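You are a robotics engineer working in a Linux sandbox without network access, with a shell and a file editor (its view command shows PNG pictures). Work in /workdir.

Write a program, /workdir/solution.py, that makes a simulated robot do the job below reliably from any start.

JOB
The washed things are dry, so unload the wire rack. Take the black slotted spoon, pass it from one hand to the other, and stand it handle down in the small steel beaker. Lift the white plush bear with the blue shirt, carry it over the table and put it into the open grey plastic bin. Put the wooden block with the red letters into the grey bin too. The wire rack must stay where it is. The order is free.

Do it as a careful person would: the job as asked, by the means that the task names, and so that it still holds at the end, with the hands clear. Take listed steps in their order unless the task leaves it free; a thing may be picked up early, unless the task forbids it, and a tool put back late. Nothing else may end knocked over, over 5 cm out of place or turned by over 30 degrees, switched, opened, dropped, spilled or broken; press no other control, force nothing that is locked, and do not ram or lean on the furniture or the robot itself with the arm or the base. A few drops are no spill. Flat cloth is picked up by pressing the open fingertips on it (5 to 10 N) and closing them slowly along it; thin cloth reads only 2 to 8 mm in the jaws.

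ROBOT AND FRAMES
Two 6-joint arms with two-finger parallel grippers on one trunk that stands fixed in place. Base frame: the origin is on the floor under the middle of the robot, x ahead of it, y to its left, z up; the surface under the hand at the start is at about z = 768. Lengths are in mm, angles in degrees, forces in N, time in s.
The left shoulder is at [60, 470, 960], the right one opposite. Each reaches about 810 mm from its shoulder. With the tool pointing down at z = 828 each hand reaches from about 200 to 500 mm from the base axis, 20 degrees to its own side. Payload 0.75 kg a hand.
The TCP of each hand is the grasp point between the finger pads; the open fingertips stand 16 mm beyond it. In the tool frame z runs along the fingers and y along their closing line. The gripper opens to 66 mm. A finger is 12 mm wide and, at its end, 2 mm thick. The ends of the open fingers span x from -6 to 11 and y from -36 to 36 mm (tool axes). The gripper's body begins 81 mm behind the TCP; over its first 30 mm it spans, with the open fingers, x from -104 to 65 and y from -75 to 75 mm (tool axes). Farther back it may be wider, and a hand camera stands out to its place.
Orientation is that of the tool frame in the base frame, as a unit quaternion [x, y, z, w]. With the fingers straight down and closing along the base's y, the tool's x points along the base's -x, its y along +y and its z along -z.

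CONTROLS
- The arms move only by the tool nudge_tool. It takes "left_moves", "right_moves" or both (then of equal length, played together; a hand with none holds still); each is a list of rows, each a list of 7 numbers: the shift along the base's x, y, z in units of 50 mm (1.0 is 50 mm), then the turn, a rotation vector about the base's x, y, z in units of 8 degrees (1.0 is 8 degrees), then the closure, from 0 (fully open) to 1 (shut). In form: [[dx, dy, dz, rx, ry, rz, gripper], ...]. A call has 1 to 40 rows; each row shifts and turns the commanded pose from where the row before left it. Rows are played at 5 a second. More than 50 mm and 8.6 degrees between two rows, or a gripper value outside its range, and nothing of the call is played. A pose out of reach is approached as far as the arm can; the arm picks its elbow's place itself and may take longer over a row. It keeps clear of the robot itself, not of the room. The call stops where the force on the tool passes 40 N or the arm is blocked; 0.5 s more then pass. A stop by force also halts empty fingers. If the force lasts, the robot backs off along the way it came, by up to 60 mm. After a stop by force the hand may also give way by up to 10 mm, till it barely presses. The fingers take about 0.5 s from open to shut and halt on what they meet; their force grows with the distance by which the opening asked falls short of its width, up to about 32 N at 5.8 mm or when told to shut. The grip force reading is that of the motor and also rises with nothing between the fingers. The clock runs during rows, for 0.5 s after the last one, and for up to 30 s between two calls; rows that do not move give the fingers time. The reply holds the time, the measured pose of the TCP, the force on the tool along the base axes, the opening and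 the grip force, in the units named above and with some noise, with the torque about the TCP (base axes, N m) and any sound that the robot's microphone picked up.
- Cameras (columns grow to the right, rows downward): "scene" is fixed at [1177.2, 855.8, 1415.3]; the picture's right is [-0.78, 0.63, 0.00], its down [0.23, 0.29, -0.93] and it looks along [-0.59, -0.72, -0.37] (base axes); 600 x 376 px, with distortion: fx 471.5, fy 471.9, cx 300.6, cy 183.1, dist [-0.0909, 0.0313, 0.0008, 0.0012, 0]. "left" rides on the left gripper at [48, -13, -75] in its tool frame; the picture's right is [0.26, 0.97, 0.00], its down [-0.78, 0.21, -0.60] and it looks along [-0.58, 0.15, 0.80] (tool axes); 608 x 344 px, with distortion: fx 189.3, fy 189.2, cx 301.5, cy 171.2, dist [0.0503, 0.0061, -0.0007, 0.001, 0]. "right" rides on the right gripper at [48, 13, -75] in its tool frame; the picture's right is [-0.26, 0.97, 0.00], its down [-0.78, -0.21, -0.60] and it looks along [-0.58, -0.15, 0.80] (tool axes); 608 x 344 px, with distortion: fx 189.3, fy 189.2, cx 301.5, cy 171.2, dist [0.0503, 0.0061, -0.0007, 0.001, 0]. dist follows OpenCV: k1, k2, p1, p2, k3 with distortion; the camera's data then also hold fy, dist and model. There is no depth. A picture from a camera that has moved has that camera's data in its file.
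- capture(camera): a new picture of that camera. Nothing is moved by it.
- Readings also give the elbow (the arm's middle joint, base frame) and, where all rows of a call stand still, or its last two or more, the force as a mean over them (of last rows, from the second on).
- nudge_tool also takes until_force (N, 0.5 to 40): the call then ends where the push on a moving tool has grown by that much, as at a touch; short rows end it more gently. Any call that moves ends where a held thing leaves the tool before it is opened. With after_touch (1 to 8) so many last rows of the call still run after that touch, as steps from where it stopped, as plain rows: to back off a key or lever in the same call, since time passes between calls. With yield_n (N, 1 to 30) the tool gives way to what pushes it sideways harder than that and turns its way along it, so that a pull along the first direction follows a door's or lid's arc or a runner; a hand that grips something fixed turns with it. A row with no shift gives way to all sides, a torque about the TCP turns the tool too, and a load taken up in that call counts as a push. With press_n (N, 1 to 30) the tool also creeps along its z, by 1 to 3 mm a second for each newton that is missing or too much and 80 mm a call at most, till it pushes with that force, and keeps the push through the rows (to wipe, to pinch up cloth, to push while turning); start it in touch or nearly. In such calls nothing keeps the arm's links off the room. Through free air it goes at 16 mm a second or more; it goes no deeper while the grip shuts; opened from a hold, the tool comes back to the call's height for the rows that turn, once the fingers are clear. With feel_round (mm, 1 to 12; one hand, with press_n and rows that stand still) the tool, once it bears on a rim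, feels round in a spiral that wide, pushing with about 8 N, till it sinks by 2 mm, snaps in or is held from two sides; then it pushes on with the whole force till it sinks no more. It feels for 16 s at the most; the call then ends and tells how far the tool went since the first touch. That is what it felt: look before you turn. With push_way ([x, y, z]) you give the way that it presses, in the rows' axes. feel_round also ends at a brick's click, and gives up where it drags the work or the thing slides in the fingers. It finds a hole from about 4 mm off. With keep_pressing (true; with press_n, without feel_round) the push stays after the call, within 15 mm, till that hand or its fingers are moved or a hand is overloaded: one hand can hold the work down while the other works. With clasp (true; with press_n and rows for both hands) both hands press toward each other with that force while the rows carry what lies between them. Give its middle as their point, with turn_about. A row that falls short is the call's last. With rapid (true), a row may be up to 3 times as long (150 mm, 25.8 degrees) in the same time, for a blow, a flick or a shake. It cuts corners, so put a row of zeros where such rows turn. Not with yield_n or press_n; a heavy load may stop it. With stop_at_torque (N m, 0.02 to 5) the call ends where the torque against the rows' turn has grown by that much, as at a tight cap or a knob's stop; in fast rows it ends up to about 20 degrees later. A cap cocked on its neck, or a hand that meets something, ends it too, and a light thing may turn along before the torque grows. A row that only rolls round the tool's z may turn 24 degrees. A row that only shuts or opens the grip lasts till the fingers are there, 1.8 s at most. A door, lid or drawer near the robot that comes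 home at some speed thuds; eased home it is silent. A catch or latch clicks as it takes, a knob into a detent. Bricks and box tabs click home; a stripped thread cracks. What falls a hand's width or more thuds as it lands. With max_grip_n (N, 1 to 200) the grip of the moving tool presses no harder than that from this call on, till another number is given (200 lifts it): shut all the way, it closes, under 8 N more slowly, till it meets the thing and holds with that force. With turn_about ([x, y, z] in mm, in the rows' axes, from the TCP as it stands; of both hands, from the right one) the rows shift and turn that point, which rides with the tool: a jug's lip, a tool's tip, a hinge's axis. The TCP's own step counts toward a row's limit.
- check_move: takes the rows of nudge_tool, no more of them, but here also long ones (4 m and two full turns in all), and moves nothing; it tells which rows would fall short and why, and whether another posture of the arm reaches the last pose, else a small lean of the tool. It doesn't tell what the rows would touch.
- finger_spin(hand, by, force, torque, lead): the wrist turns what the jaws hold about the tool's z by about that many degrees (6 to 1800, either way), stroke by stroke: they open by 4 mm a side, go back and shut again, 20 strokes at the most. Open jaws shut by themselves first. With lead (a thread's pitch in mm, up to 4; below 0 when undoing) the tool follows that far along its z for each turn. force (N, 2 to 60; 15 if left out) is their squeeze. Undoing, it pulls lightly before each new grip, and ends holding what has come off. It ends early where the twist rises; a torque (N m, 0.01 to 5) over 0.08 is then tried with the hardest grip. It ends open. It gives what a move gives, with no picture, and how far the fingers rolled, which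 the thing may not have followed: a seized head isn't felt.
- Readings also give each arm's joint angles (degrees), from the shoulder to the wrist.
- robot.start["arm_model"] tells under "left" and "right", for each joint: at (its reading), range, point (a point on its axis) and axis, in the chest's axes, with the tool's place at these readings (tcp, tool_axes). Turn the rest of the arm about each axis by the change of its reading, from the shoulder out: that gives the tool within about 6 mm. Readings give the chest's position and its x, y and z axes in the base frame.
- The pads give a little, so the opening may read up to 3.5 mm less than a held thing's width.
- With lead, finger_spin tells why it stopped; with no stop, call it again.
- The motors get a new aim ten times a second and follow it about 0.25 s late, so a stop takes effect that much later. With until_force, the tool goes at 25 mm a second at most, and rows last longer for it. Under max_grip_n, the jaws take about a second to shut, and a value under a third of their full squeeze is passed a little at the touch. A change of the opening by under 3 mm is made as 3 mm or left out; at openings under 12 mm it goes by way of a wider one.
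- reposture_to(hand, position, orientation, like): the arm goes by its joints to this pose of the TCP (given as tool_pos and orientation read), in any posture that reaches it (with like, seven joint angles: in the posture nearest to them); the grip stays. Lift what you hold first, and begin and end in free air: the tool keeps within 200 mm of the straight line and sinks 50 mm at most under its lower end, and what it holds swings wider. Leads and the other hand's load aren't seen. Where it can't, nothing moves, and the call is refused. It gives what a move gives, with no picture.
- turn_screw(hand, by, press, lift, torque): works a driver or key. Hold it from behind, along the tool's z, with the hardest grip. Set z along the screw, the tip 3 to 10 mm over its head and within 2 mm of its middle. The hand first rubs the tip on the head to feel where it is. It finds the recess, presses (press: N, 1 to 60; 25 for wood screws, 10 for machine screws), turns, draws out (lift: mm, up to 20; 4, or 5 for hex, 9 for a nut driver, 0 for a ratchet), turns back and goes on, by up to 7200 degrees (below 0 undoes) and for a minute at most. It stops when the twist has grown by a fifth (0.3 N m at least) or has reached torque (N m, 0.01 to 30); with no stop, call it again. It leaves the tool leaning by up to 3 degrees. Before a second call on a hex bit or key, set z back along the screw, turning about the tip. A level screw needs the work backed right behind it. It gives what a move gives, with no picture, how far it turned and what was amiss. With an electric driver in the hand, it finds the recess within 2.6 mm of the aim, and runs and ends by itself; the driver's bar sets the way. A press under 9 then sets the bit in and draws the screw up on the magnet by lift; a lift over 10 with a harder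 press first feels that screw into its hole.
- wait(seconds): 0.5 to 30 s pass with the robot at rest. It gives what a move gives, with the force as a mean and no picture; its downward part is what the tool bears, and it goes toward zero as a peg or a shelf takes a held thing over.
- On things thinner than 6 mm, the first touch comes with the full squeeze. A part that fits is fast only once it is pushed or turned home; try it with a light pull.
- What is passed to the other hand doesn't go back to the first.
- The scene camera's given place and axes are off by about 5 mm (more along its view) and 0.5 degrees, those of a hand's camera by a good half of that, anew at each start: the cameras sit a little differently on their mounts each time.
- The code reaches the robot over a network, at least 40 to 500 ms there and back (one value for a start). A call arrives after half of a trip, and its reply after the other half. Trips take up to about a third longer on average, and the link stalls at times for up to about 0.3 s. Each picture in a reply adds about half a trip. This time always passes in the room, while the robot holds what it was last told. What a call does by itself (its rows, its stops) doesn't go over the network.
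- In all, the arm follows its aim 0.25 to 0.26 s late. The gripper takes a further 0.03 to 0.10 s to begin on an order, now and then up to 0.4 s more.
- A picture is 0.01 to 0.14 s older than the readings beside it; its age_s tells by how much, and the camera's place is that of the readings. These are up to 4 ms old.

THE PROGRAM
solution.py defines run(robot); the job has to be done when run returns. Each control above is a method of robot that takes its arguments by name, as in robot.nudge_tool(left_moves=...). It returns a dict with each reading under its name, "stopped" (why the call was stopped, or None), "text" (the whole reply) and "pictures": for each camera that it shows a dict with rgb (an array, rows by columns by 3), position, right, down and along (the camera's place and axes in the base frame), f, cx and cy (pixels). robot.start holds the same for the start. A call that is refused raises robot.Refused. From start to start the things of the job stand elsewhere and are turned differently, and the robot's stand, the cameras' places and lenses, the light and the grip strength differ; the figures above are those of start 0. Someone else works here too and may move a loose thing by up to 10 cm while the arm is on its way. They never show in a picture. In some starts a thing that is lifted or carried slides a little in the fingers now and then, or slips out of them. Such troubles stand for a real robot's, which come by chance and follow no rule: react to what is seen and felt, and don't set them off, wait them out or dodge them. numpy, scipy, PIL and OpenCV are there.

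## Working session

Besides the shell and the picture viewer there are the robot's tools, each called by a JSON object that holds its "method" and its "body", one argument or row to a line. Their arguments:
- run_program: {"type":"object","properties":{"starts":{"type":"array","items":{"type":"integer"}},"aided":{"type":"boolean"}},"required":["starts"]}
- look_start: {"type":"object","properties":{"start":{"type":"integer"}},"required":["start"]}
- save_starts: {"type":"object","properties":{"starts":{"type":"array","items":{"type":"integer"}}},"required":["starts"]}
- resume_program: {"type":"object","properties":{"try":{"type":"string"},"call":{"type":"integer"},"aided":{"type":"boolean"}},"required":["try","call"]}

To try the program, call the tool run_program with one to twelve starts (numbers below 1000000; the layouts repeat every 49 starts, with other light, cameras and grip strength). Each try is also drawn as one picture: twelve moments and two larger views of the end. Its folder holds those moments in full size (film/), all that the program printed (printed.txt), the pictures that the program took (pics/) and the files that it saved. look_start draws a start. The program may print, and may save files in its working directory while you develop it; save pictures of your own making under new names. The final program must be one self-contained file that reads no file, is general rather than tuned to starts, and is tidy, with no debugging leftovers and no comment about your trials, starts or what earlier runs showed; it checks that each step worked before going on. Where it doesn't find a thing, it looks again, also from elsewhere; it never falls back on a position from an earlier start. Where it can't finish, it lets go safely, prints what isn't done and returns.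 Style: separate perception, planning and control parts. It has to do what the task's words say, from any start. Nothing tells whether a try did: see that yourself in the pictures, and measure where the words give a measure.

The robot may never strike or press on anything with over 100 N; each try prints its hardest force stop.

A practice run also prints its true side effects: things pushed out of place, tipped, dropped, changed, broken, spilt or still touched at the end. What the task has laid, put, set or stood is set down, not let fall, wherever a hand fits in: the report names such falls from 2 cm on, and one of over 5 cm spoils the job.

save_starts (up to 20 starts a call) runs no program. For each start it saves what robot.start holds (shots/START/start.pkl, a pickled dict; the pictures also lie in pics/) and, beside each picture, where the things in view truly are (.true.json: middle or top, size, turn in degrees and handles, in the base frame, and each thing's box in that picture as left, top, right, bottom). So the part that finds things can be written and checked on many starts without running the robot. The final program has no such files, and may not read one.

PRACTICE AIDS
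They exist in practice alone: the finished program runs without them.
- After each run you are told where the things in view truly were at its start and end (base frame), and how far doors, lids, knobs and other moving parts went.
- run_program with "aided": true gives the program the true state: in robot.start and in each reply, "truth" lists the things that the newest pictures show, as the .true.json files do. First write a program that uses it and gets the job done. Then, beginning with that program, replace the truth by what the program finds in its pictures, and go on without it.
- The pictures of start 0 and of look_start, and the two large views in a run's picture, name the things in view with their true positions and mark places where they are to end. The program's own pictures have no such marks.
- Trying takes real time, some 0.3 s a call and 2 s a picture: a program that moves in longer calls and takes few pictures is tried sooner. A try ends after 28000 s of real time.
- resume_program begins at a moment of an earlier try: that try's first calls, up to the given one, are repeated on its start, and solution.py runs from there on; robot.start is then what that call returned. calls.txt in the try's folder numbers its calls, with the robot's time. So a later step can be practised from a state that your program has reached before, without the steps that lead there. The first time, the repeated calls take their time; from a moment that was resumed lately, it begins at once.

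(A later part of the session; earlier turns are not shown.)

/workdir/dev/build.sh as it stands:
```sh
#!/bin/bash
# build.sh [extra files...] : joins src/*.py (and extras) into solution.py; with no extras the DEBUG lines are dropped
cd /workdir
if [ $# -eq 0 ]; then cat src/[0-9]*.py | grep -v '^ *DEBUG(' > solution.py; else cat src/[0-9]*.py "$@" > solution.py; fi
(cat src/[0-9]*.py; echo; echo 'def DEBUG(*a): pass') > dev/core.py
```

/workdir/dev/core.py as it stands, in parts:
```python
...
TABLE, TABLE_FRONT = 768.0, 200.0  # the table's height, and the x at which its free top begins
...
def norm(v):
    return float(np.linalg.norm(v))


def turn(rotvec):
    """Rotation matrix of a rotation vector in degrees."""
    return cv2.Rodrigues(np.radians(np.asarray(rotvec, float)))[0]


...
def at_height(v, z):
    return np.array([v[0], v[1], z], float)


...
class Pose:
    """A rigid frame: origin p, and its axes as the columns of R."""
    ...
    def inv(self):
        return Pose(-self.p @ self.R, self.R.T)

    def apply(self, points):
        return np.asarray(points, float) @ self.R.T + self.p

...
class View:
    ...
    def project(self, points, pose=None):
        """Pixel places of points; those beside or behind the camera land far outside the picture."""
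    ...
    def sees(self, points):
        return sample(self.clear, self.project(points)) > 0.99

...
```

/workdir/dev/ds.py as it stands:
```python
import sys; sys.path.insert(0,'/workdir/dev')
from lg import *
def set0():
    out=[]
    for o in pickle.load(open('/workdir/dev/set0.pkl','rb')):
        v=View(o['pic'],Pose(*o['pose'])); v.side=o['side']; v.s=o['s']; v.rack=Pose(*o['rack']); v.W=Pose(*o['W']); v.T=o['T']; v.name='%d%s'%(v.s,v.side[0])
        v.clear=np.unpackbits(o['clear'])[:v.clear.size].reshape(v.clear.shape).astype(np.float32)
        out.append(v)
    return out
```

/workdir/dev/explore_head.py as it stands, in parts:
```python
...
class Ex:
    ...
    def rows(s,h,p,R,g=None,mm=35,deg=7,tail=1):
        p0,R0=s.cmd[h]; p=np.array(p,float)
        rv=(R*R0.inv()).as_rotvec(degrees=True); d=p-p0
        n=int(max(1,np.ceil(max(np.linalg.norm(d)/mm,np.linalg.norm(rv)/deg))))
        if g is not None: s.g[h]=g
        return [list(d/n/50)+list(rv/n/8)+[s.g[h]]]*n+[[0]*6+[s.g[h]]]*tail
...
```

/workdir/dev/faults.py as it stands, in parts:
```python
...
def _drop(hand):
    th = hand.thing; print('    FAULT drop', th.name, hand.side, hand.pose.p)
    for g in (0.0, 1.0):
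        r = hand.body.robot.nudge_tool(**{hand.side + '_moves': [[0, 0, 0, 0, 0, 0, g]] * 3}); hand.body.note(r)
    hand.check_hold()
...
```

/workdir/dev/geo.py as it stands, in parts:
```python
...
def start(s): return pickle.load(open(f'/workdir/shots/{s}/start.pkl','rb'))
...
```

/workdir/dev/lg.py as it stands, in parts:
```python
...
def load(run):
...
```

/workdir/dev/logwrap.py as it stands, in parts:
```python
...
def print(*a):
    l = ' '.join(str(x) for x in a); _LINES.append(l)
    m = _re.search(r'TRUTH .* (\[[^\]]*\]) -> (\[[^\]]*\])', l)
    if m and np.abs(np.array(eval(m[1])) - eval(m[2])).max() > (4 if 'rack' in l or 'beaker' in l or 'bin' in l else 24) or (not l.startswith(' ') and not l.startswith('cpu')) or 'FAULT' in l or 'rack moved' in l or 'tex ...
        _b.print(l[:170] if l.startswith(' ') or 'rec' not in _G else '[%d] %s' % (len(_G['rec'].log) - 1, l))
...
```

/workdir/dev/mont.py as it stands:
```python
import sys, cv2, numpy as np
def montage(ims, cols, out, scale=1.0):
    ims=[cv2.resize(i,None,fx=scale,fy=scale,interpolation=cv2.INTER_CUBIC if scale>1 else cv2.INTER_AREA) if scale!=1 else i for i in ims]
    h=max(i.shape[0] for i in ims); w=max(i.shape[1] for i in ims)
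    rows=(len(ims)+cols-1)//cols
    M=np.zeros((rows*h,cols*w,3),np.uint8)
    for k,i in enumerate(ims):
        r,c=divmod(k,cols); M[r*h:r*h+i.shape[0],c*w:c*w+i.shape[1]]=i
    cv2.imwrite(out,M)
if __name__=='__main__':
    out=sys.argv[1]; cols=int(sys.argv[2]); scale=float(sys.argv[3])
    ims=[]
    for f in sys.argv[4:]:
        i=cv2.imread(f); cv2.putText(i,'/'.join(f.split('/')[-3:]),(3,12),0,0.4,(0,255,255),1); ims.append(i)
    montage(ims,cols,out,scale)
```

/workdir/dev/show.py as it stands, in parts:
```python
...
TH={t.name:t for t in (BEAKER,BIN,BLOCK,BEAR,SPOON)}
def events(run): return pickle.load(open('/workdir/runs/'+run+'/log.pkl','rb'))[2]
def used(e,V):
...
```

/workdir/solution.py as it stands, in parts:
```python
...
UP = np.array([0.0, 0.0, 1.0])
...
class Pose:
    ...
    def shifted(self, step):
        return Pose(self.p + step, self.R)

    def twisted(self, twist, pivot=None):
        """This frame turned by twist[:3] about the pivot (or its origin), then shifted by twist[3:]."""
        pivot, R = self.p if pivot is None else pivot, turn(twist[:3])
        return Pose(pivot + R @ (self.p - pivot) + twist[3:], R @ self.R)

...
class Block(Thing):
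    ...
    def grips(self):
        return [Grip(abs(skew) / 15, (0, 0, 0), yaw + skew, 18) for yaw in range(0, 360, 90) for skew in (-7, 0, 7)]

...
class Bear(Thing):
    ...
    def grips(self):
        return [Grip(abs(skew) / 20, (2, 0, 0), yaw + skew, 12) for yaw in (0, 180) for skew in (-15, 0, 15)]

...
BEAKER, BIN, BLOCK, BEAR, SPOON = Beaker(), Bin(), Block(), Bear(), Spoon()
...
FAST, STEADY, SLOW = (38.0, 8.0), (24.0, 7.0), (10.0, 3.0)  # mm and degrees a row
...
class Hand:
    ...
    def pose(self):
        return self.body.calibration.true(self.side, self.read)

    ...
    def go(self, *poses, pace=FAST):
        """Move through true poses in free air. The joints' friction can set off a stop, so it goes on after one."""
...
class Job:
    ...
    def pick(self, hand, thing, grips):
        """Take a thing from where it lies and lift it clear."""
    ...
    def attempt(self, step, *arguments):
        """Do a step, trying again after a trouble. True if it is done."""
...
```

```bash
cd /workdir; ls runs/035_start2005/pics | head -100 | tr '\n' ' '; cat dev/t_find.py; sed -n 50,80p runs/035_start2005/calls.txt | cut -c1-150
```

```text
000_left.json 000_left.png 000_right.json 000_right.png 000_scene.json 000_scene.png 001_scene.json 001_scene.png 002_scene.json 002_scene.png 003_right.json 003_right.png 004_left.json 004_left.png 007_left.json 007_left.png 009_right.json 009_right.png 012_right.json 012_right.png 015_right.json 015_right.png 016_scene.json 016_scene.png 019_right.json 019_right.png 021_left.json 021_left.png 025_right.json 025_right.png 029_right.json 029_right.png 032_right.json 032_right.png 045_left.json 045_left.png 047_scene.json 047_scene.png 048_right.json 048_right.png 049_left.json 049_left.png 058_right.json 058_right.png 062_right.json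 062_right.png 065_right.json 065_right.png 068_right.json 068_right.png 076_right.json 076_right.png 079_right.json 079_right.png 081_right.json 081_right.png 084_right.json 084_right.png 086_right.json 086_right.png 089_right.json 089_right.png 091_right.json 091_right.png 092_scene.json 092_scene.png 094_right.json 094_right.png 095_scene.json 095_scene.png 097_right.json 097_right.png 098_scene.json 098_scene.png 100_right.json 100_right.png 101_scene.json 101_scene.png 103_right.json 103_right.png 104_scene.json 104_scene.png 106_right.json 106_right.png 107_scene.json 107_scene.png 109_right.json 109_right.png 110_scene.json 110_scene.png 112_right.json 112_right.png 113_scene.json 113_scene.png 115_right.json 115_right.png 118_right.json 118_right.png 120_right.json 120_right.png import sys; sys.path.insert(0,'/workdir/dev')
from ds import *
def true_pose(th,T,W):
    n={'beaker':'steel beaker','bin':'grey toy bin','block':'letter block','spoon':'slotted spoon','bear':'plush toy'}[th.name]
    if n not in T: return None
    t=T[n]; c=np.array(t['centre'])
    if th is BEAR:
        k=np.array(t['corners']); ax=unit(flat(k[:2].mean(0)-k[2:].mean(0))); return W@Pose(c+ax*5,turn([0,0,yaw_of(ax)]))
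    if th is SPOON: return W@Pose(c+4*heading(t['yaw']+90),turn([0,0,t['yaw']-90]))
    if th is not BLOCK: c[2]=TABLE+th.rest
    return W@Pose(c,turn([0,0,t['yaw']]))
def draw(im,v,th,pose,col=(0,255,0)):
    eye=pose.local(v.pose.p)[None,None]
    for look,i,o,w in th.probes(eye,np.full((1,1,1),1.5)):
        if np.max(w)<=0: continue
        for u in v.project(pose.apply(((i+o)/2 if th is not BLOCK else i).reshape(-1,3))): cv2.circle(im,(int(u[0]*16),int(u[1]*16)),10,col,-1,16,4)
def err(th,f,t):
    dy=yaw_of(f.R[:,0])-yaw_of(t.R[:,0]); dy=(dy+th.period/2)%th.period-th.period/2 if th.period else 0
    return np.r_[f.p-t.p,dy]
if __name__=='__main__':
    S=set0(); th={t.name:t for t in (BEAKER,BIN,BLOCK,BEAR,SPOON)}[sys.argv[1]]; sides=sys.argv[2]; rad=float(sys.argv[3]); rng=np.random.default_rng(1); ims=[]; E=[]; t0=time.time()
    for v in S:
        if v.side[0] not in sides: continue
        t=true_pose(th,v.T,v.W)
        if t is None: continue
        shown=Search(th,[(v,t)]).contrast(np.zeros((1,6)),1.5)[1][0][0]
        f=find(th,[v],t.p+rng.uniform(-.5,.5,3)*rad,rad); e=err(th,f.pose,t); ok=norm(e[:2])<25 and abs(e[3])<20
        E.append([shown,f.sure,ok,f.contrast,*e])
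        if (f.sure and not ok) or (shown>.6 and not f.sure):
            print(v.name,'%.2f %.2f %.2f'%(shown,f.shown,f.contrast),f.sure,e)
            im=cv2.cvtColor(v.rgb,4).copy(); draw(im,v,th,f.pose); draw(im,v,th,t,(255,0,255)); cv2.putText(im,v.name,(3,338),0,.5,(0,255,255)); ims.append(im)
    E=np.array(E); g=(E[:,1]>0)&(E[:,2]>0); np.set_printoptions(precision=2)
    print(th.name,len(E),'visible',(E[:,0]>.6).sum(),'good',g.sum(),'false',((E[:,1]>0)&(E[:,2]==0)).sum(),'contrast',np.percentile(E[g,3],[5,50,95]),'wrong',np.percentile(E[E[:,2]==0,3],[50,90,100]) if (E[:,2]==0).any() else '','err',E[g,4:].mean(0),E[g,4:].std(0),'time %.2f'%((time.time()-t0)/len(E)))
    if ims: montage(ims[:9],3,'/workdir/view/a.png')
50 109.0 s capture
51 111.1 s nudge_tool
52 112.5 s nudge_tool
53 112.8 s capture
54 116.4 s nudge_tool
55 118.0 s nudge_tool
56 123.2 s nudge_tool
57 125.4 s nudge_tool
58 127.3 s nudge_tool
59 127.6 s capture
60 132.6 s nudge_tool
61 132.9 s capture
62 137.8 s nudge_tool
63 138.1 s capture
64 142.6 s nudge_tool
65 142.9 s capture
66 147.8 s nudge_tool
67 148.0 s capture
68 152.3 s nudge_tool
69 152.5 s capture
70 155.8 s nudge_tool
71 156.1 s capture
72 156.8 s capture
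73 160.0 s nudge_tool
74 160.3 s capture
75 161.0 s capture
76 163.8 s nudge_tool
77 164.0 s capture
78 164.7 s capture
79 168.4 s nudge_tool
80 168.7 s capture
```

```bash
cd /workdir; python - <<'E'
import cv2,glob,numpy as np
ims=[]
for n in ('076','079','081','084','086','089'):
    im=cv2.imread(f'runs/035_start2005/pics/{n}_right.png'); ims.append(im)
cv2.imwrite('view/a.png',np.vstack([np.hstack(ims[:3]),np.hstack(ims[3:])]))
E
cat > /tmp/drops.py <<'E'


def _drops(job):
    hand = job.right; rng = np.random.default_rng(int(abs(job.body.robot.start['left_tool_pos'][0]) * 10))
    def once():
        job.pick(hand, BLOCK, BLOCK.grips())
        hand.go(hand.pose.shifted(-UP * rng.uniform(20, 50)).twisted(np.r_[rng.uniform(-12, 12, 2), 0, 0, 0, 0]), pace=STEADY)
        try: _drop(hand)
        except Trouble: pass
    def do():
        job.attempt(job.find_landmark); job.attempt(job.get_bearings)
        for k in range(5):
            globals()['ATTEMPTS'] = 2
            if not job.attempt(once): print('GAVE UP after', k); return
            t = _G['T']['letter block']; print('after', k, t['centre'], t.get('yaw'), t.get('tilt'))
        print('final', job.attempt(job.stow, BLOCK))
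    job.do = do
FAULTS = _drops
E
dev/build.sh dev/logwrap.py dev/faults.py /tmp/drops.py; python -c "import ast;ast.parse(open('solution.py').read())"
```

```text
(no output)
```

View /workdir/view/a.png

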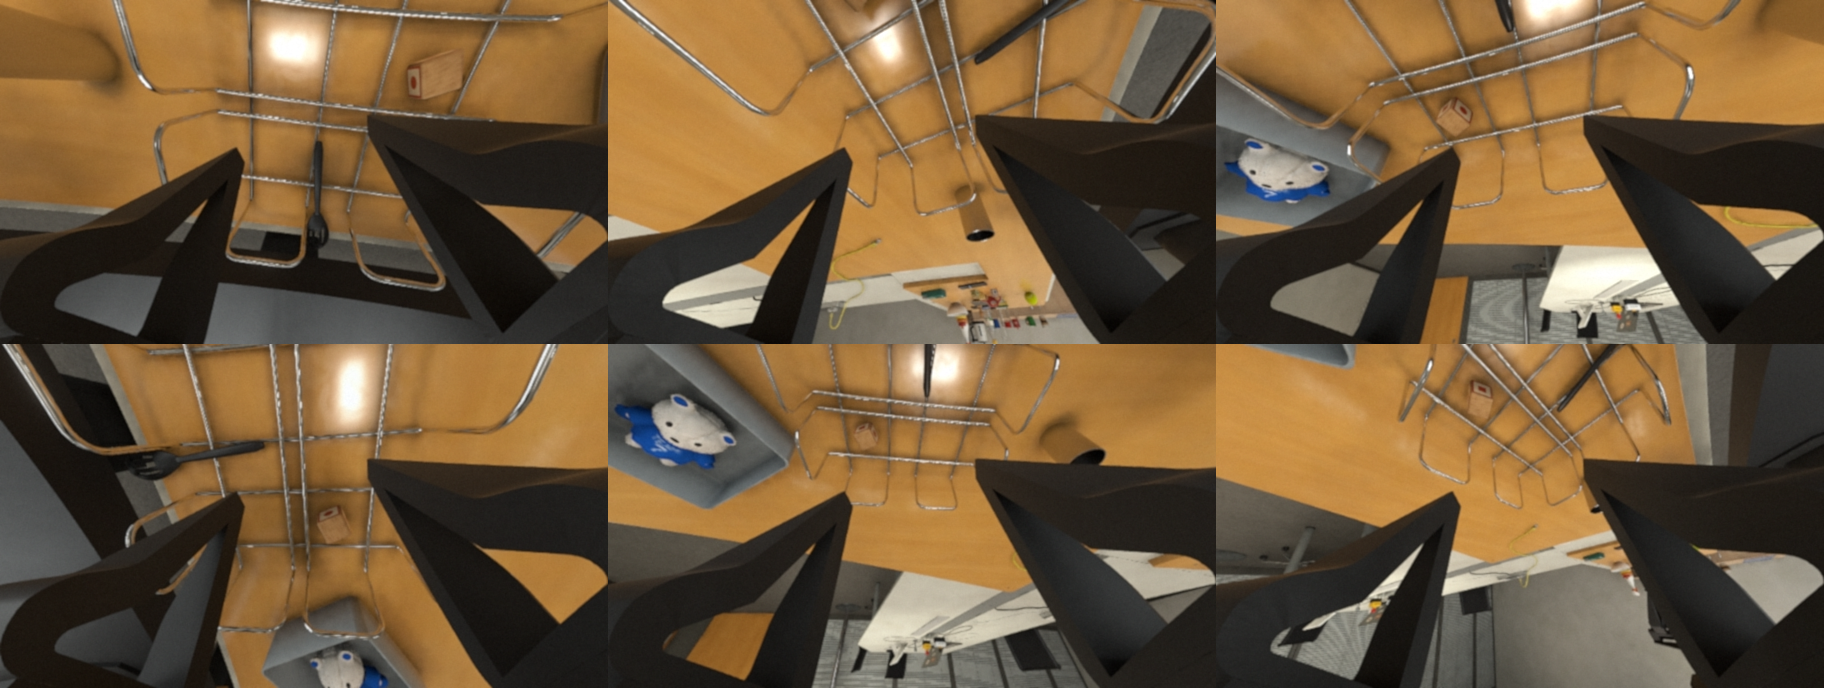

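{"method": "run_program", "body": {
  "starts": [0,1,2,3,4,5,6,7,8,9,10,11],
  "aided": true
}}

```text
start 0: the program ran to its end; ended at 171 s after 70 calls; force stops 0; side effects: block red was dropped, not set down; letter block was let fall 8 cm into its place; picture: runs/037_start0/film.png
truly, at the start (base frame, mm): slotted spoon middle [341.0, -96.0, 779.0], turned -84.0 degrees; steel beaker top [426.0, 205.0, 771.0], turned 82.0 degrees; plush toy middle [526.0, -174.0, 802.0]; grey toy bin top [567.0, -461.0, 772.0], turned -147.0 degrees; letter block middle [532.0, -35.0, 785.0], turned -90.0 degrees; steel beaker middle [426.0, 205.0, 818.0], turned 82.0 degrees; wire rack middle [472.0, -115.0, 823.0], turned -91.0 degrees; grey toy bin middle [567.0, -461.0, 805.0], turned -147.0 degrees
truly, at the end (base frame, mm): slotted spoon middle [335.0, -100.0, 779.0], turned -87.0 degrees; steel beaker top [426.0, 205.0, 771.0], turned 82.0 degrees; plush toy middle [522.0, -179.0, 801.0]; grey toy bin top [567.0, -461.0, 772.0], turned -147.0 degrees; letter block middle [591.0, -58.0, 790.0], turned 151.0 degrees; wire rack middle [467.0, -119.0, 823.0], turned -91.0 degrees; steel beaker middle [426.0, 205.0, 818.0], turned 82.0 degrees; grey toy bin middle [567.0, -461.0, 805.0], turned -147.0 degrees
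truly, parts that move: latch of network plug A turns from 0 (shut) to 4 (open) degrees: -0 at the start, -0 to -0 on the way, -0 at the end
    FAULT drop block right [488.9 -80.6 892.8]
[45] after 0 [593.0, -54.0, 791.0] 162.0 72
[62] Trouble: the right hand has missed the block
    [63] TRUTH wire rack [472.0, -116.0, 823.0] -> [467.0, -119.0, 823.0] -91.0 0
[70] Trouble: the right hand has no room or reach to take the block
[70] GAVE UP after 1

start 1: the program ran to its end; ended at 125 s after 68 calls; force stops 0; side effects: block red was dropped, not set down; letter block was let fall 8 cm into its place; picture: runs/037_start1/film.png
truly, at the start (base frame, mm): slotted spoon middle [291.0, -96.0, 779.0], turned -84.0 degrees; steel beaker top [497.0, 245.0, 771.0], turned -177.0 degrees; plush toy middle [476.0, -174.0, 802.0]; grey toy bin top [426.0, -551.0, 772.0], turned 142.0 degrees; letter block middle [482.0, -35.0, 785.0], turned -90.0 degrees; wire rack middle [422.0, -115.0, 823.0], turned -91.0 degrees; steel beaker middle [497.0, 245.0, 818.0], turned -177.0 degrees; grey toy bin middle [426.0, -551.0, 805.0], turned 142.0 degrees
truly, at the end (base frame, mm): slotted spoon middle [291.0, -96.0, 779.0], turned -84.0 degrees; steel beaker top [497.0, 245.0, 771.0], turned -177.0 degrees; plush toy middle [476.0, -174.0, 802.0]; grey toy bin top [426.0, -551.0, 772.0], turned 142.0 degrees; letter block middle [613.0, -31.0, 785.0], turned -151.0 degrees; wire rack middle [422.0, -115.0, 823.0], turned -91.0 degrees; steel beaker middle [497.0, 245.0, 818.0], turned -177.0 degrees; grey toy bin middle [426.0, -551.0, 805.0], turned 142.0 degrees
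truly, parts that move: latch of network plug A turns from 0 (shut) to 4 (open) degrees: -0 at the start, -0 to -0 on the way, -0 at the end
    FAULT drop block right [429.3 -40.2 871.3]
[27] after 0 [467.0, -55.0, 785.0] -64.0 90
    FAULT drop block right [429.3 -50.4 890.8]
[53] after 1 [613.0, -31.0, 785.0] -151.0 0
[62] Trouble: the right hand has no room or reach to take the block
[68] Trouble: the right hand has no room or reach to take the block
[68] GAVE UP after 2

start 2: the program ran to its end; ended at 372 s after 173 calls; force stops 0; side effects: none; picture: runs/037_start2/film.png
truly, at the start (base frame, mm): slotted spoon middle [291.0, -96.0, 779.0], turned -84.0 degrees; steel beaker top [394.0, 123.0, 771.0], turned 20.0 degrees; plush toy middle [476.0, -174.0, 802.0]; grey toy bin top [337.0, -565.0, 772.0], turned 101.0 degrees; letter block middle [482.0, -35.0, 785.0], turned -90.0 degrees; steel beaker middle [394.0, 123.0, 818.0], turned 20.0 degrees; wire rack middle [422.0, -115.0, 823.0], turned -91.0 degrees; grey toy bin middle [337.0, -565.0, 805.0], turned 101.0 degrees
truly, at the end (base frame, mm): slotted spoon middle [285.0, -96.0, 779.0], turned -84.0 degrees; steel beaker top [394.0, 123.0, 771.0], turned 20.0 degrees; plush toy middle [473.0, -165.0, 799.0]; grey toy bin top [337.0, -565.0, 772.0], turned 101.0 degrees; letter block middle [479.0, 80.0, 785.0], turned 1.0 degrees; wire rack middle [418.0, -114.0, 823.0], turned -91.0 degrees; steel beaker middle [394.0, 123.0, 818.0], turned 20.0 degrees
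truly, parts that move: latch of network plug A turns from 0 (shut) to 4 (open) degrees: -0 at the start, -0 to -0 on the way, -0 at the end
    FAULT drop block right [444.  -54.2 888.3]
[32] after 0 [473.0, -98.0, 788.0] 86.0 78
[49] Trouble: the right hand has missed the block
    [50] TRUTH wire rack [422.0, -115.0, 823.0] -> [415.0, -116.0, 823.0] -91.0 0
    FAULT drop block right [439.6 -98.1 904.6]
    [70] text: heard: thud
[71] after 1 [504.0, -21.0, 793.0] -22.0 29
    FAULT drop block right [481.8 -39.8 899.4]
    [93] text: heard: thud
[94] after 2 [563.0, -38.0, 785.0] -175.0 90
[103] Trouble: the right hand has no room or reach to take the block
    FAULT drop block right [495.3 -78.8 912.3]
[127] after 3 [467.0, 21.0, 788.0] 87.0 84
    FAULT drop block right [437.9  -1.3 910.3]
    [147] text: heard: thud
[148] after 4 [461.0, 16.0, 788.0] 3.0 78
    [158] TRUTH letter block [461.0, 16.0, 788.0] -> [479.0, 80.0, 785.0] 1.0 90
[167] Trouble: the right hand has no room or reach to take the block
[173] Trouble: the right hand has no room or reach to take the block
[173] final False

start 3: the program ran to its end; ended at 196 s after 106 calls; force stops 0; side effects: block red was dropped, not set down; letter block was let fall 10 cm into its place; picture: runs/037_start3/film.png
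truly, at the start (base frame, mm): slotted spoon middle [291.0, -96.0, 779.0], turned -84.0 degrees; steel beaker top [407.0, 124.0, 771.0], turned -42.0 degrees; plush toy middle [476.0, -174.0, 802.0]; grey toy bin top [526.0, -456.0, 772.0], turned -115.0 degrees; letter block middle [482.0, -35.0, 785.0], turned -90.0 degrees; steel beaker middle [407.0, 124.0, 818.0], turned -42.0 degrees; wire rack middle [422.0, -115.0, 823.0], turned -91.0 degrees; grey toy bin middle [526.0, -456.0, 805.0], turned -115.0 degrees
truly, at the end (base frame, mm): slotted spoon middle [291.0, -96.0, 779.0], turned -84.0 degrees; steel beaker top [407.0, 124.0, 771.0], turned -42.0 degrees; plush toy middle [476.0, -174.0, 802.0]; letter block middle [372.0, -37.0, 785.0], turned -122.0 degrees; wire rack middle [422.0, -115.0, 823.0], turned -91.0 degrees; steel beaker middle [407.0, 124.0, 818.0], turned -42.0 degrees; grey toy bin middle [526.0, -456.0, 805.0], turned -115.0 degrees
truly, parts that move: latch of network plug A turns from 0 (shut) to 4 (open) degrees: -0 at the start, -0 to -0 on the way, -0 at the end
    FAULT drop block right [451.4 -63.9 900.9]
    [31] text: heard: thud
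[32] after 0 [372.0, -37.0, 785.0] -122.0 180
[69] Trouble: the block is not to be seen
[106] Trouble: the block is not to be seen
[106] GAVE UP after 1

start 4: the program ran to its end; ended at 310 s after 160 calls; force stops 0; side effects: none; picture: runs/037_start4/film.png
truly, at the start (base frame, mm): slotted spoon middle [291.0, -96.0, 779.0], turned -84.0 degrees; steel beaker top [490.0, 145.0, 771.0], turned -70.0 degrees; plush toy middle [476.0, -174.0, 802.0]; grey toy bin top [489.0, -546.0, 772.0], turned 91.0 degrees; letter block middle [482.0, -35.0, 785.0], turned -90.0 degrees; steel beaker middle [490.0, 145.0, 818.0], turned -70.0 degrees; wire rack middle [422.0, -115.0, 823.0], turned -91.0 degrees; grey toy bin middle [489.0, -546.0, 805.0], turned 91.0 degrees
truly, at the end (base frame, mm): slotted spoon middle [266.0, -94.0, 776.0], turned -77.0 degrees; steel beaker top [490.0, 145.0, 771.0], turned -70.0 degrees; plush toy middle [476.0, -174.0, 801.0]; grey toy bin top [489.0, -546.0, 772.0], turned 91.0 degrees; letter block middle [460.0, -464.0, 789.0], turned -4.0 degrees; grey toy bin middle [489.0, -546.0, 805.0], turned 91.0 degrees; wire rack middle [422.0, -115.0, 823.0], turned -91.0 degrees; steel beaker middle [490.0, 145.0, 818.0], turned -70.0 degrees
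truly, parts that move: latch of network plug A turns from 0 (shut) to 4 (open) degrees: -0 at the start, -0 to -0 on the way, -0 at the end
    FAULT drop block right [441.5 -76.9 878.9]
[30] after 0 [471.0, -50.0, 785.0] -110.0 90
    FAULT drop block right [468.7 -64.7 916.9]
    [53] text: heard: thud
[54] after 1 [453.0, -20.0, 791.0] 76.0 27
    FAULT drop block right [437.9 -60.1 907.8]
    [75] text: heard: thud
[76] after 2 [481.0, -75.0, 789.0] 93.0 91
    FAULT drop block right [476.9 -66.4 924.2]
    [98] TRUTH slotted spoon [291.0, -96.0, 779.0] -> [266.0, -94.0, 776.0] -77.0 99
    [98] text: heard: thud
[99] after 3 [399.0, -99.0, 793.0] 49.0 22
[106] Trouble: the right hand has no room or reach to take the block
    FAULT drop block right [ 392.8 -116.2  908.2]
    [126] text: heard: thud
[127] after 4 [359.0, -153.0, 789.0] 124.0 84
[160] final True

start 5: the program ran to its end; ended at 104 s after 45 calls; force stops 0; side effects: block red was dropped, not set down; letter block was let fall 12 cm into its place; picture: runs/037_start5/film.png
truly, at the start (base frame, mm): slotted spoon middle [291.0, -96.0, 779.0], turned -84.0 degrees; steel beaker top [434.0, 101.0, 771.0], turned 72.0 degrees; plush toy middle [476.0, -174.0, 802.0]; grey toy bin top [318.0, -492.0, 772.0], turned -102.0 degrees; letter block middle [482.0, -35.0, 785.0], turned -90.0 degrees; steel beaker middle [434.0, 101.0, 818.0], turned 72.0 degrees; wire rack middle [422.0, -115.0, 823.0], turned -91.0 degrees
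truly, at the end (base frame, mm): slotted spoon middle [291.0, -96.0, 779.0], turned -84.0 degrees; steel beaker top [434.0, 101.0, 771.0], turned 72.0 degrees; plush toy middle [476.0, -174.0, 802.0]; letter block middle [580.0, -24.0, 785.0], turned -92.0 degrees; wire rack middle [422.0, -115.0, 823.0], turned -91.0 degrees; steel beaker middle [434.0, 101.0, 818.0], turned 72.0 degrees; grey toy bin middle [318.0, -492.0, 805.0], turned -102.0 degrees
    FAULT drop block right [445.3 -87.8 915. ]
    [29] text: heard: thud
[30] after 0 [580.0, -24.0, 785.0] -92.0 90
[39] Trouble: the right hand has no room or reach to take the block
[45] Trouble: the right hand has no room or reach to take the block
[45] GAVE UP after 1

start 6: the program ran to its end; ended at 338 s after 166 calls; force stops 0; side effects: none; picture: runs/037_start6/film.png
truly, at the start (base frame, mm): slotted spoon middle [291.0, -96.0, 779.0], turned -84.0 degrees; steel beaker top [474.0, 196.0, 771.0], turned 96.0 degrees; plush toy middle [476.0, -174.0, 802.0]; grey toy bin top [495.0, -443.0, 772.0], turned -152.0 degrees; letter block middle [482.0, -35.0, 785.0], turned -90.0 degrees; wire rack middle [422.0, -115.0, 823.0], turned -91.0 degrees; steel beaker middle [474.0, 196.0, 818.0], turned 96.0 degrees; grey toy bin middle [495.0, -443.0, 805.0], turned -152.0 degrees
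truly, at the end (base frame, mm): slotted spoon middle [290.0, -96.0, 779.0], turned -84.0 degrees; steel beaker top [474.0, 196.0, 771.0], turned 96.0 degrees; plush toy middle [476.0, -173.0, 800.0]; grey toy bin top [495.0, -443.0, 772.0], turned -152.0 degrees; letter block middle [560.0, -387.0, 789.0], turned 57.0 degrees; grey toy bin middle [495.0, -443.0, 805.0], turned -152.0 degrees; wire rack middle [421.0, -116.0, 823.0], turned -91.0 degrees; steel beaker middle [474.0, 196.0, 818.0], turned 96.0 degrees
truly, parts that move: latch of network plug A turns from 0 (shut) to 4 (open) degrees: -0 at the start, -0 to -0 on the way, -0 at the end
    FAULT drop block right [441.2 -73.2 916. ]
    [29] text: heard: thud
[30] after 0 [500.0, -60.0, 790.0] -96.0 69
    FAULT drop block right [453.1 -76.2 901.4]
    [50] text: heard: thud
[51] after 1 [487.0, -20.0, 788.0] 155.0 11
    FAULT drop block right [471.3 -29.7 907.5]
    [72] text: heard: thud
[73] after 2 [465.0, -59.0, 785.0] 84.0 90
    FAULT drop block right [441.8 -61.2 922.2]
    [91] text: heard: thud
[92] after 3 [461.0, -63.0, 788.0] 84.0 90
    FAULT drop block right [448.  -53.7 920.2]
    [112] text: heard: thud
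[113] after 4 [427.0, -87.0, 795.0] -27.0 90
[132] Trouble: the right hand has missed the block
[166] final True

start 7: the program ran to its end; ended at 169 s after 101 calls; force stops 0; side effects: block red was dropped, not set down; letter block was let fall 11 cm into its place; picture: runs/037_start7/film.png
truly, at the start (base frame, mm): slotted spoon middle [341.0, -46.0, 779.0], turned -84.0 degrees; steel beaker top [498.0, 199.0, 771.0], turned 22.0 degrees; plush toy middle [526.0, -124.0, 802.0]; grey toy bin top [395.0, -442.0, 772.0], turned 50.0 degrees; letter block middle [532.0, 15.0, 785.0], turned -90.0 degrees; steel beaker middle [498.0, 199.0, 818.0], turned 22.0 degrees; wire rack middle [472.0, -65.0, 823.0], turned -91.0 degrees; grey toy bin middle [395.0, -442.0, 805.0], turned 50.0 degrees
truly, at the end (base frame, mm): slotted spoon middle [341.0, -46.0, 779.0], turned -84.0 degrees; steel beaker top [498.0, 199.0, 771.0], turned 22.0 degrees; plush toy middle [526.0, -124.0, 802.0]; grey toy bin top [395.0, -442.0, 772.0], turned 50.0 degrees; letter block middle [602.0, -16.0, 789.0], turned 136.0 degrees; wire rack middle [472.0, -65.0, 823.0], turned -91.0 degrees; steel beaker middle [498.0, 199.0, 818.0], turned 22.0 degrees
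truly, parts that move: latch of network plug A turns from 0 (shut) to 4 (open) degrees: -0 at the start, -0 to -0 on the way, -0 at the end
    FAULT drop block right [487.9 -36.9 915.7]
    [26] text: heard: thud
[27] after 0 [602.0, -16.0, 789.0] 136.0 96
[65] Trouble: the block is not to be seen
[101] Trouble: the block is not to be seen
[101] GAVE UP after 1

start 8: the program ran to its end; ended at 262 s after 140 calls; force stops 0; side effects: none; picture: runs/037_start8/film.png
truly, at the start (base frame, mm): slotted spoon middle [291.0, -96.0, 779.0], turned -84.0 degrees; steel beaker top [374.0, 136.0, 771.0], turned 87.0 degrees; plush toy middle [476.0, -174.0, 802.0]; grey toy bin top [403.0, -544.0, 772.0], turned 99.0 degrees; letter block middle [482.0, -35.0, 785.0], turned -90.0 degrees; steel beaker middle [374.0, 136.0, 818.0], turned 87.0 degrees; wire rack middle [422.0, -115.0, 823.0], turned -91.0 degrees
truly, at the end (base frame, mm): slotted spoon middle [265.0, -104.0, 777.0], turned -84.0 degrees; steel beaker top [374.0, 136.0, 771.0], turned 87.0 degrees; plush toy middle [467.0, -183.0, 800.0]; grey toy bin top [403.0, -544.0, 772.0], turned 99.0 degrees; letter block middle [363.0, -465.0, 789.0], turned -9.0 degrees; grey toy bin middle [403.0, -544.0, 805.0], turned 99.0 degrees; wire rack middle [402.0, -125.0, 823.0], turned -88.0 degrees; steel beaker middle [374.0, 136.0, 818.0], turned 87.0 degrees
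    FAULT drop block right [436.6 -56.7 892. ]
[27] after 0 [455.0, -104.0, 785.0] -105.0 90
    [46] TRUTH wire rack [422.0, -115.0, 823.0] -> [407.0, -117.0, 823.0] -90.0 0
    FAULT drop block right [432.4 -79.  928.1]
[50] after 1 [433.0, -102.0, 792.0] 174.0 106
  [53 106s] rack moved [  0.    0.    1.1 -14.2  -0.8   0. ]
    FAULT drop block right [ 403.8 -101.8  913.2]
[71] after 2 [336.0, -124.0, 785.0] 150.0 90
    [87] TRUTH wire rack [407.0, -117.0, 823.0] -> [402.0, -125.0, 823.0] -88.0 0
    FAULT drop block right [ 330.6 -120.9  918.3]
    [90] text: heard: thud
[91] after 3 [374.0, -148.0, 793.0] 6.0 89
  [94 176s] rack moved [ 0.   0.   2.2 -4.7 -7.3  0. ]
    FAULT drop block right [ 370.3 -135.9  891.3]
[110] after 4 [332.0, -169.0, 789.0] -88.0 103
[140] final True

start 9: the program ran to its end; ended at 356 s after 196 calls; force stops 0; side effects: block red was dropped, not set down; letter block was let fall 11 cm into its place; picture: runs/037_start9/film.png
truly, at the start (base frame, mm): slotted spoon middle [291.0, -46.0, 779.0], turned -84.0 degrees; steel beaker top [453.0, 257.0, 771.0], turned 37.0 degrees; plush toy middle [476.0, -124.0, 802.0]; grey toy bin top [408.0, -437.0, 772.0], turned 55.0 degrees; letter block middle [482.0, 15.0, 785.0], turned -90.0 degrees; wire rack middle [422.0, -65.0, 823.0], turned -91.0 degrees; grey toy bin middle [408.0, -437.0, 805.0], turned 55.0 degrees; steel beaker middle [453.0, 257.0, 818.0], turned 37.0 degrees
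truly, at the end (base frame, mm): slotted spoon middle [287.0, -37.0, 779.0], turned -73.0 degrees; steel beaker top [453.0, 257.0, 771.0], turned 37.0 degrees; plush toy middle [478.0, -130.0, 801.0]; letter block middle [372.0, -54.0, 788.0], turned 128.0 degrees; steel beaker middle [453.0, 257.0, 818.0], turned 37.0 degrees; wire rack middle [422.0, -66.0, 823.0], turned -91.0 degrees; grey toy bin middle [408.0, -437.0, 805.0], turned 55.0 degrees
    FAULT drop block right [447.9 -24.1 899.7]
[37] after 0 [490.0, 17.0, 785.0] 132.0 90
    FAULT drop block right [453.4 -18.9 910.9]
    [57] text: heard: thud
[58] after 1 [457.0, -4.0, 790.0] -16.0 112
    FAULT drop block right [428.6 -34.7 924.1]
    [79] text: heard: thud
[80] after 2 [364.0, -77.0, 788.0] -124.0 8
    FAULT drop block right [376.1 -77.2 923.9]
    [101] text: heard: thud
[102] after 3 [359.0, -67.0, 785.0] 131.0 90
    FAULT drop block right [361.8 -66.9 908.1]
    [121] text: heard: thud
[122] after 4 [372.0, -54.0, 788.0] 128.0 173
[160] Trouble: the block is not to be seen
[196] Trouble: the block is not to be seen
[196] final False

start 10: the program ran to its end; ended at 313 s after 166 calls; force stops 0; side effects: none; picture: runs/037_start10/film.png
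truly, at the start (base frame, mm): slotted spoon middle [291.0, -96.0, 779.0], turned -84.0 degrees; steel beaker top [438.0, 229.0, 771.0], turned 77.0 degrees; plush toy middle [476.0, -174.0, 802.0]; letter block middle [482.0, -35.0, 785.0], turned -90.0 degrees; steel beaker middle [438.0, 229.0, 818.0], turned 77.0 degrees; wire rack middle [422.0, -115.0, 823.0], turned -91.0 degrees
truly, at the end (base frame, mm): slotted spoon middle [283.0, -96.0, 778.0], turned -82.0 degrees; steel beaker top [438.0, 229.0, 771.0], turned 77.0 degrees; plush toy middle [474.0, -175.0, 801.0]; grey toy bin top [447.0, -458.0, 772.0], turned 166.0 degrees; letter block middle [354.0, -451.0, 789.0], turned -107.0 degrees; grey toy bin middle [447.0, -458.0, 805.0], turned 166.0 degrees; wire rack middle [424.0, -115.0, 823.0], turned -92.0 degrees; steel beaker middle [438.0, 229.0, 818.0], turned 77.0 degrees
truly, parts that move: latch of network plug A turns from 0 (shut) to 4 (open) degrees: -0 at the start, -0 to -0 on the way, -0 at the end
    FAULT drop block right [452.7 -78.9 939.2]
    [38] text: heard: thud
[39] after 0 [492.0, -17.0, 788.0] -40.0 96
    FAULT drop block right [452.2 -58.3 900.2]
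    [60] text: heard: thud
[61] after 1 [500.0, -48.0, 785.0] 174.0 90
    FAULT drop block right [472.7 -85.3 933.7]
    [81] text: heard: thud
[82] after 2 [462.0, -69.0, 788.0] -89.0 78
    FAULT drop block right [430.3 -94.5 888.8]
[102] after 3 [429.0, -90.0, 794.0] -2.0 90
    FAULT drop block right [428.8 -89.7 905.3]
    [127] text: heard: thud
[128] after 4 [473.0, -69.0, 788.0] -178.0 78
[166] final True

start 11: the program ran to its end; ended at 371 s after 190 calls; force stops 0; side effects: block red was dropped, not set down; letter block was let fall 11 cm into its place; picture: runs/037_start11/film.png
truly, at the start (base frame, mm): slotted spoon middle [341.0, -146.0, 779.0], turned -84.0 degrees; steel beaker top [538.0, 122.0, 771.0], turned -138.0 degrees; plush toy middle [526.0, -224.0, 802.0]; grey toy bin top [531.0, -581.0, 772.0], turned -103.0 degrees; letter block middle [532.0, -85.0, 785.0], turned -90.0 degrees; steel beaker middle [538.0, 122.0, 818.0], turned -138.0 degrees; wire rack middle [472.0, -165.0, 823.0], turned -91.0 degrees; grey toy bin middle [531.0, -581.0, 805.0], turned -103.0 degrees
truly, at the end (base frame, mm): slotted spoon middle [-42.0, -193.0, 51.0], turned -90.0 degrees; steel beaker top [538.0, 122.0, 771.0], turned -138.0 degrees; plush toy middle [526.0, -224.0, 801.0]; letter block middle [391.0, -60.0, 794.0], turned 16.0 degrees; wire rack middle [472.0, -165.0, 823.0], turned -91.0 degrees; steel beaker middle [538.0, 122.0, 818.0], turned -138.0 degrees
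truly, parts that move: latch of network plug A turns from 0 (shut) to 4 (open) degrees: -0 at the start, -0 to -0 on the way, -0 at the end
    FAULT drop block right [512.9 -88.1 874.5]
[33] after 0 [532.0, -126.0, 789.0] -90.0 91
    FAULT drop block right [ 518.  -104.8  919.1]
    [56] text: heard: thud
[57] after 1 [505.0, -124.0, 794.0] -139.0 110
    FAULT drop block right [ 510.2 -110.6  937.8]
    [95] TRUTH slotted spoon [341.0, -146.0, 779.0] -> [-32.0, -188.0, 57.0] -90.0 86
    [95] text: heard: thud, thud, thud
[96] after 2 [404.0, -99.0, 785.0] -89.0 90
    FAULT drop block right [422.8 -65.6 920.4]
    [116] text: heard: thud
[117] after 3 [391.0, -60.0, 794.0] 16.0 150
[154] Trouble: the block is not to be seen
[190] Trouble: the block is not to be seen
[190] GAVE UP after 4
```

```bash
cd /workdir; cat dev/ds.py; python - <<'E'
import pickle
log=pickle.load(open('runs/037_start11/log.pkl','rb'))[0]
for e in log[-3:]:
    for t in e[2].get('truth') or []:
        if 'block' in t['name']: print(t)
E
grep -v "look\|TRUTH" runs/037_start7/debug.txt | sed -n 18,60p | cut -c1-150
```

```text
import sys; sys.path.insert(0,'/workdir/dev')
from lg import *
def set0():
    out=[]
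    for o in pickle.load(open('/workdir/dev/set0.pkl','rb')):
        v=View(o['pic'],Pose(*o['pose'])); v.side=o['side']; v.s=o['s']; v.rack=Pose(*o['rack']); v.W=Pose(*o['W']); v.T=o['T']; v.name='%d%s'%(v.s,v.side[0])
        v.clear=np.unpackbits(o['clear'])[:v.clear.size].reshape(v.clear.shape).astype(np.float32)
        out.append(v)
    return out
{'name': 'letter block', 'centre': [391.0, -60.0, 794.0], 'size': [34.0, 34.0, 34.0], 'yaw': 16.0, 'tilt': 150, 'foot_top_z': [768.0, 821.0]}
{'name': 'letter block', 'centre': [391.0, -60.0, 794.0], 'size': [34.0, 34.0, 34.0], 'yaw': 16.0, 'tilt': 150, 'foot_top_z': [768.0, 821.0]}
{'name': 'letter block', 'centre': [391.0, -60.0, 794.0], 'size': [34.0, 34.0, 34.0], 'yaw': 16.0, 'tilt': 150, 'foot_top_z': [768.0, 821.0]}
  [30 57s] second 0.0
  [32 62s] spot block c 0.49 s 0.48 v 0.56 fits [598.  -27.4 783.8] err [ 5.3  4.3 -5.2 12.7]
  [32 62s] second 0.25504797504618026
  [35 70s] spot block c 0.51 s 0.40 v 0.59 fits [596.3 -27.2 786.2] err [ 3.6  4.5 -2.8  2.1]
  [35 70s] second 0.2889393000144454
  [37 73s] spot block c 0.50 s 0.40 v 0.56 fits [596.6 -26.4 785.9] err [ 3.9  5.3 -3.1  2.5]
  [37 73s] second 0.2866139817940273
  [39 76s] spot block c 0.31 s 0.96 v 1.00 fits [596.1 -26.1 786.3] err [ 3.4  5.6 -2.7  1.7]
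  [39 76s] second 0.26187085039759517
  [41 80s] spot block c 0.26 s 1.01 v 1.00 NO [593.6 -28.2 789.7] err [0.9 3.5 0.7 2.6]
  [41 80s] second 0.21084914822627837
  [43 86s] spot block c 0.28 s 1.00 v 1.00 NO [597.2 -27.3 785.2] err [ 4.5  4.4 -3.8 11.9]
  [44 86s] hint block c 0.25 s 1.00 v 1.00 NO [594.9 -28.9 786.5] err [ 2.2  2.8 -2.5  1.5]
  [46 89s] spot block c 0.25 s 1.02 v 1.00 NO [596.  -25.  784.9] err [ 3.3  6.7 -4.1  2.7]
  [47 89s] hint block c 0.22 s 1.01 v 1.00 NO [593.5 -27.3 786.5] err [ 0.8  4.4 -2.5 -3.3]
  [49 92s] spot block c 0.16 s 1.02 v 1.00 NO [479.8 -57.  785.1] err [-112.9  -25.3   -3.9   44. ]
  [50 92s] hint block c 0.14 s 1.15 v 1.00 NO [593.2 -28.2 785.8] err [ 0.5  3.5 -3.2 -3.4]
  [52 95s] spot block c 0.21 s 0.84 v 1.00 NO [371.1 -41.1 785.1] err [-221.6   -9.4   -3.9  -40.3]
  [53 95s] hint block c 0.21 s 1.04 v 1.00 NO [594.2 -29.5 786.2] err [ 1.5  2.2 -2.8 -0.4]
  [55 99s] spot block c 0.17 s 0.87 v 1.00 NO [ 452.9 -219.5  786.3] err [-139.8 -187.7   -2.7   26.3]
  [56 99s] hint block c 0.26 s 1.05 v 1.00 NO [594.1 -28.9 786.6] err [ 1.4  2.9 -2.4 -0.6]
  [58 105s] spot block c 0.30 s 1.02 v 1.00 NO [596.9 -28.7 785.6] err [ 4.2  3.1 -3.4  8.2]
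  [59 105s] hint block c 0.23 s 1.08 v 1.00 NO [594.1 -29.7 786.5] err [ 1.4  2.  -2.5  0.3]
  [61 109s] spot block c 0.20 s 0.84 v 1.00 NO [ 278.2 -101.7  784.7] err [-314.5  -70.    -4.3  -33.6]
  [62 109s] hint block c 0.18 s 1.20 v 1.00 NO [592.3 -32.6 786.1] err [-0.4 -0.9 -2.9 -4.9]
  [64 112s] spot block c 0.15 s 1.12 v 1.00 NO [597.3 -28.4 785. ] err [ 4.6  3.3 -4.   9.4]
  [65 112s] hint block c 0.20 s 0.92 v 1.00 NO [588.8 -67.8 786.7] err [ -3.9 -36.1  -2.3  33.7]
Trouble: the block is not to be seen
  [67 115s] spot block c 0.27 s 1.03 v 1.00 NO [596.3 -27.8 785.6] err [ 3.6  3.9 -3.4  8.7]
  [67 115s] second 0.0
  [69 120s] spot block c 0.66 s 0.58 v 0.75 fits [597.5 -28.  784.7] err [ 4.8  3.7 -4.3 -1.2]
  [69 120s] second 0.24166862738703604
  [71 127s] spot block c 0.63 s 0.50 v 0.73 fits [596.7 -27.3 786.2] err [ 4.   4.4 -2.8  1.8]
  [71 127s] second 0.30706193143588095
  [73 130s] spot block c 0.62 s 0.47 v 0.72 fits [596.6 -26.5 786. ] err [ 3.9  5.2 -3.   2.9]
  [73 130s] second 0.30397672684060356
  [75 133s] spot block c 0.34 s 0.94 v 1.00 fits [596.2 -25.8 786.3] err [ 3.5  5.9 -2.7 -2.2]
  [75 133s] second 0.27452816829820104
  [77 138s] spot block c 0.26 s 1.01 v 1.00 NO [593.5 -27.2 788.4] err [ 0.8  4.5 -0.6  3.2]
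  [77 138s] second 0.21348870390030758
  [79 143s] spot block c 0.28 s 0.99 v 1.00 NO [596.5 -27.9 785.6] err [ 3.8  3.8 -3.4  7.6]
  [80 143s] hint block c 0.24 s 1.00 v 1.00 NO [594.6 -28.9 786.6] err [ 1.9  2.8 -2.4  0.5]
  [82 146s] spot block c 0.26 s 1.01 v 1.00 NO [595.7 -25.5 785.7] err [ 3.   6.2 -3.3 -1.3]
```

```bash
cd /workdir; cat dev/lg.py; cat > dev/blkset.py <<'E'
# blkset.py: views of the block as it lies (after drops), with its true middle
import sys; sys.path.insert(0,'/workdir/dev')
from show import *
def episodes(runs):
    out=[]
    for run in runs:
        log,V=load(run); raw=pickle.load(open('/workdir/runs/'+run+'/log.pkl','rb')); states=raw[3]
        T0=[t for e in log for t in (e[2].get('truth') or []) if t['name']=='wire rack'][0]
        rack0=[Pose(*v['rack']) for v in raw[1] if v['rack'] is not None][0]
        W=rack0@Pose(at_height(T0['centre'],TABLE),turn([0,0,T0['yaw']+90])).inv()
        t=None; cur=None; byn={v.n:(v,r) for v,r in zip(V,raw[1])}
        for n,e in enumerate(log):
            for x in e[2].get('truth') or []:
                if x['name']=='letter block': t=x
            if n not in byn or t is None or n not in states or byn[n][0].side=='scene': continue
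            if states[n]['hands']['right'][2]=='block': cur=None; continue
            key=(tuple(t['centre']),t['yaw'],t.get('tilt',0))
            if cur is None or norm(np.array(key[0])-cur['key'][0])>2.5:
                cur=dict(run=run,key=key,p=W.apply(np.array(t['centre'])),yaw=t['yaw'],tilt=t.get('tilt',0),views=[],state=states[n],W=W); out.append(cur)
            v=byn[n][0]; v.rack=Pose(*byn[n][1]['rack']); cur['views'].append(v)
    return out
def crop(v,p,size=130,half=36):
    u=v.project(p); h=half*v.focal[0]/norm(p-v.pose.p)*(1+0.6*(norm(u-v.centre)/v.focal[0])**2); s=size/(2*h)
    M=np.array([[s,0,size/2-s*u[0]],[0,s,size/2-s*u[1]]]); return cv2.warpAffine(cv2.cvtColor(v.rgb,4),M,(size,size),flags=cv2.INTER_CUBIC),M
if __name__=='__main__':
    runs=sorted(r.split('/')[-1] for r in glob.glob('/workdir/runs/%s_*'%sys.argv[1])); rows=[]
    for k,e in enumerate(episodes(runs)):
        vs=[v for v in e['views'] if v.sees(e['p'][None])[0]][:3]
        if e['tilt']<5 or not vs: continue
        ims=[crop(v,e['p'])[0] for v in vs]; ims+=[ims[0]*0]*(3-len(ims)); im=np.hstack(ims); cv2.putText(im,'%d %s t%d'%(k,e['run'][9:],e['tilt']),(2,12),0,.45,(255,255,255)); rows.append(im)
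    montage(rows,5,'/workdir/view/a.png')
E
python dev/blkset.py 037
```

```text
import sys,pickle,glob,time; sys.path.insert(0,'/workdir/dev')
from core import *
from mont import montage
np.set_printoptions(precision=1,suppress=True,linewidth=200)
def load(run):
    if not run.startswith('/'): run='/workdir/runs/'+run
    log,V=pickle.load(open(run+'/log.pkl','rb'))[:2]; out=[]
    for d in V:
        rep=log[d['n']][2]
        if d['side'] not in rep.get('pictures',{}): rep=log[0][2]
        v=View(rep['pictures'][d['side']],Pose(*d['pose'])); v.side=d['side']; v.n=d['n']; v.fitted=d['fitted']
        v.rack=Pose(*d['rack']) if d['rack'] else None; v.hands={h:(Pose(p,R),w) for h,(p,R,w) in d['hands'].items()}
        v.clear=np.unpackbits(d['clear'])[:v.clear.size].reshape(v.clear.shape).astype(np.float32); v.truth=rep.get('truth'); out.append(v)
    return log,out
def gridimg(M,A,B,sc=3,step=20,label=''):
    im=cv2.resize((np.clip(M,0,1)*255).astype(np.uint8),None,fx=sc,fy=sc,interpolation=cv2.INTER_LINEAR)
    if im.ndim==2: im=cv2.cvtColor(im,8)
    for a in range(int(np.ceil(A[0]/step))*step,int(A[-1]),step):
        r=int(((a-A[0])/(A[1]-A[0])+.5)*sc); cv2.line(im,(0,r),(2000,r),(0,110,0),1); cv2.putText(im,str(a),(0,r),0,.35,(0,255,255))
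    for b in range(int(np.ceil(B[0]/step))*step,int(B[-1]),step):
        r=int(((b-B[0])/(B[1]-B[0])+.5)*sc); cv2.line(im,(r,0),(r,2000),(0,110,0),1); cv2.putText(im,str(b),(r,10),0,.35,(0,255,255))
    cv2.putText(im,label,(im.shape[1]-70,im.shape[0]-8),0,.7,(0,255,255),2); return im
```

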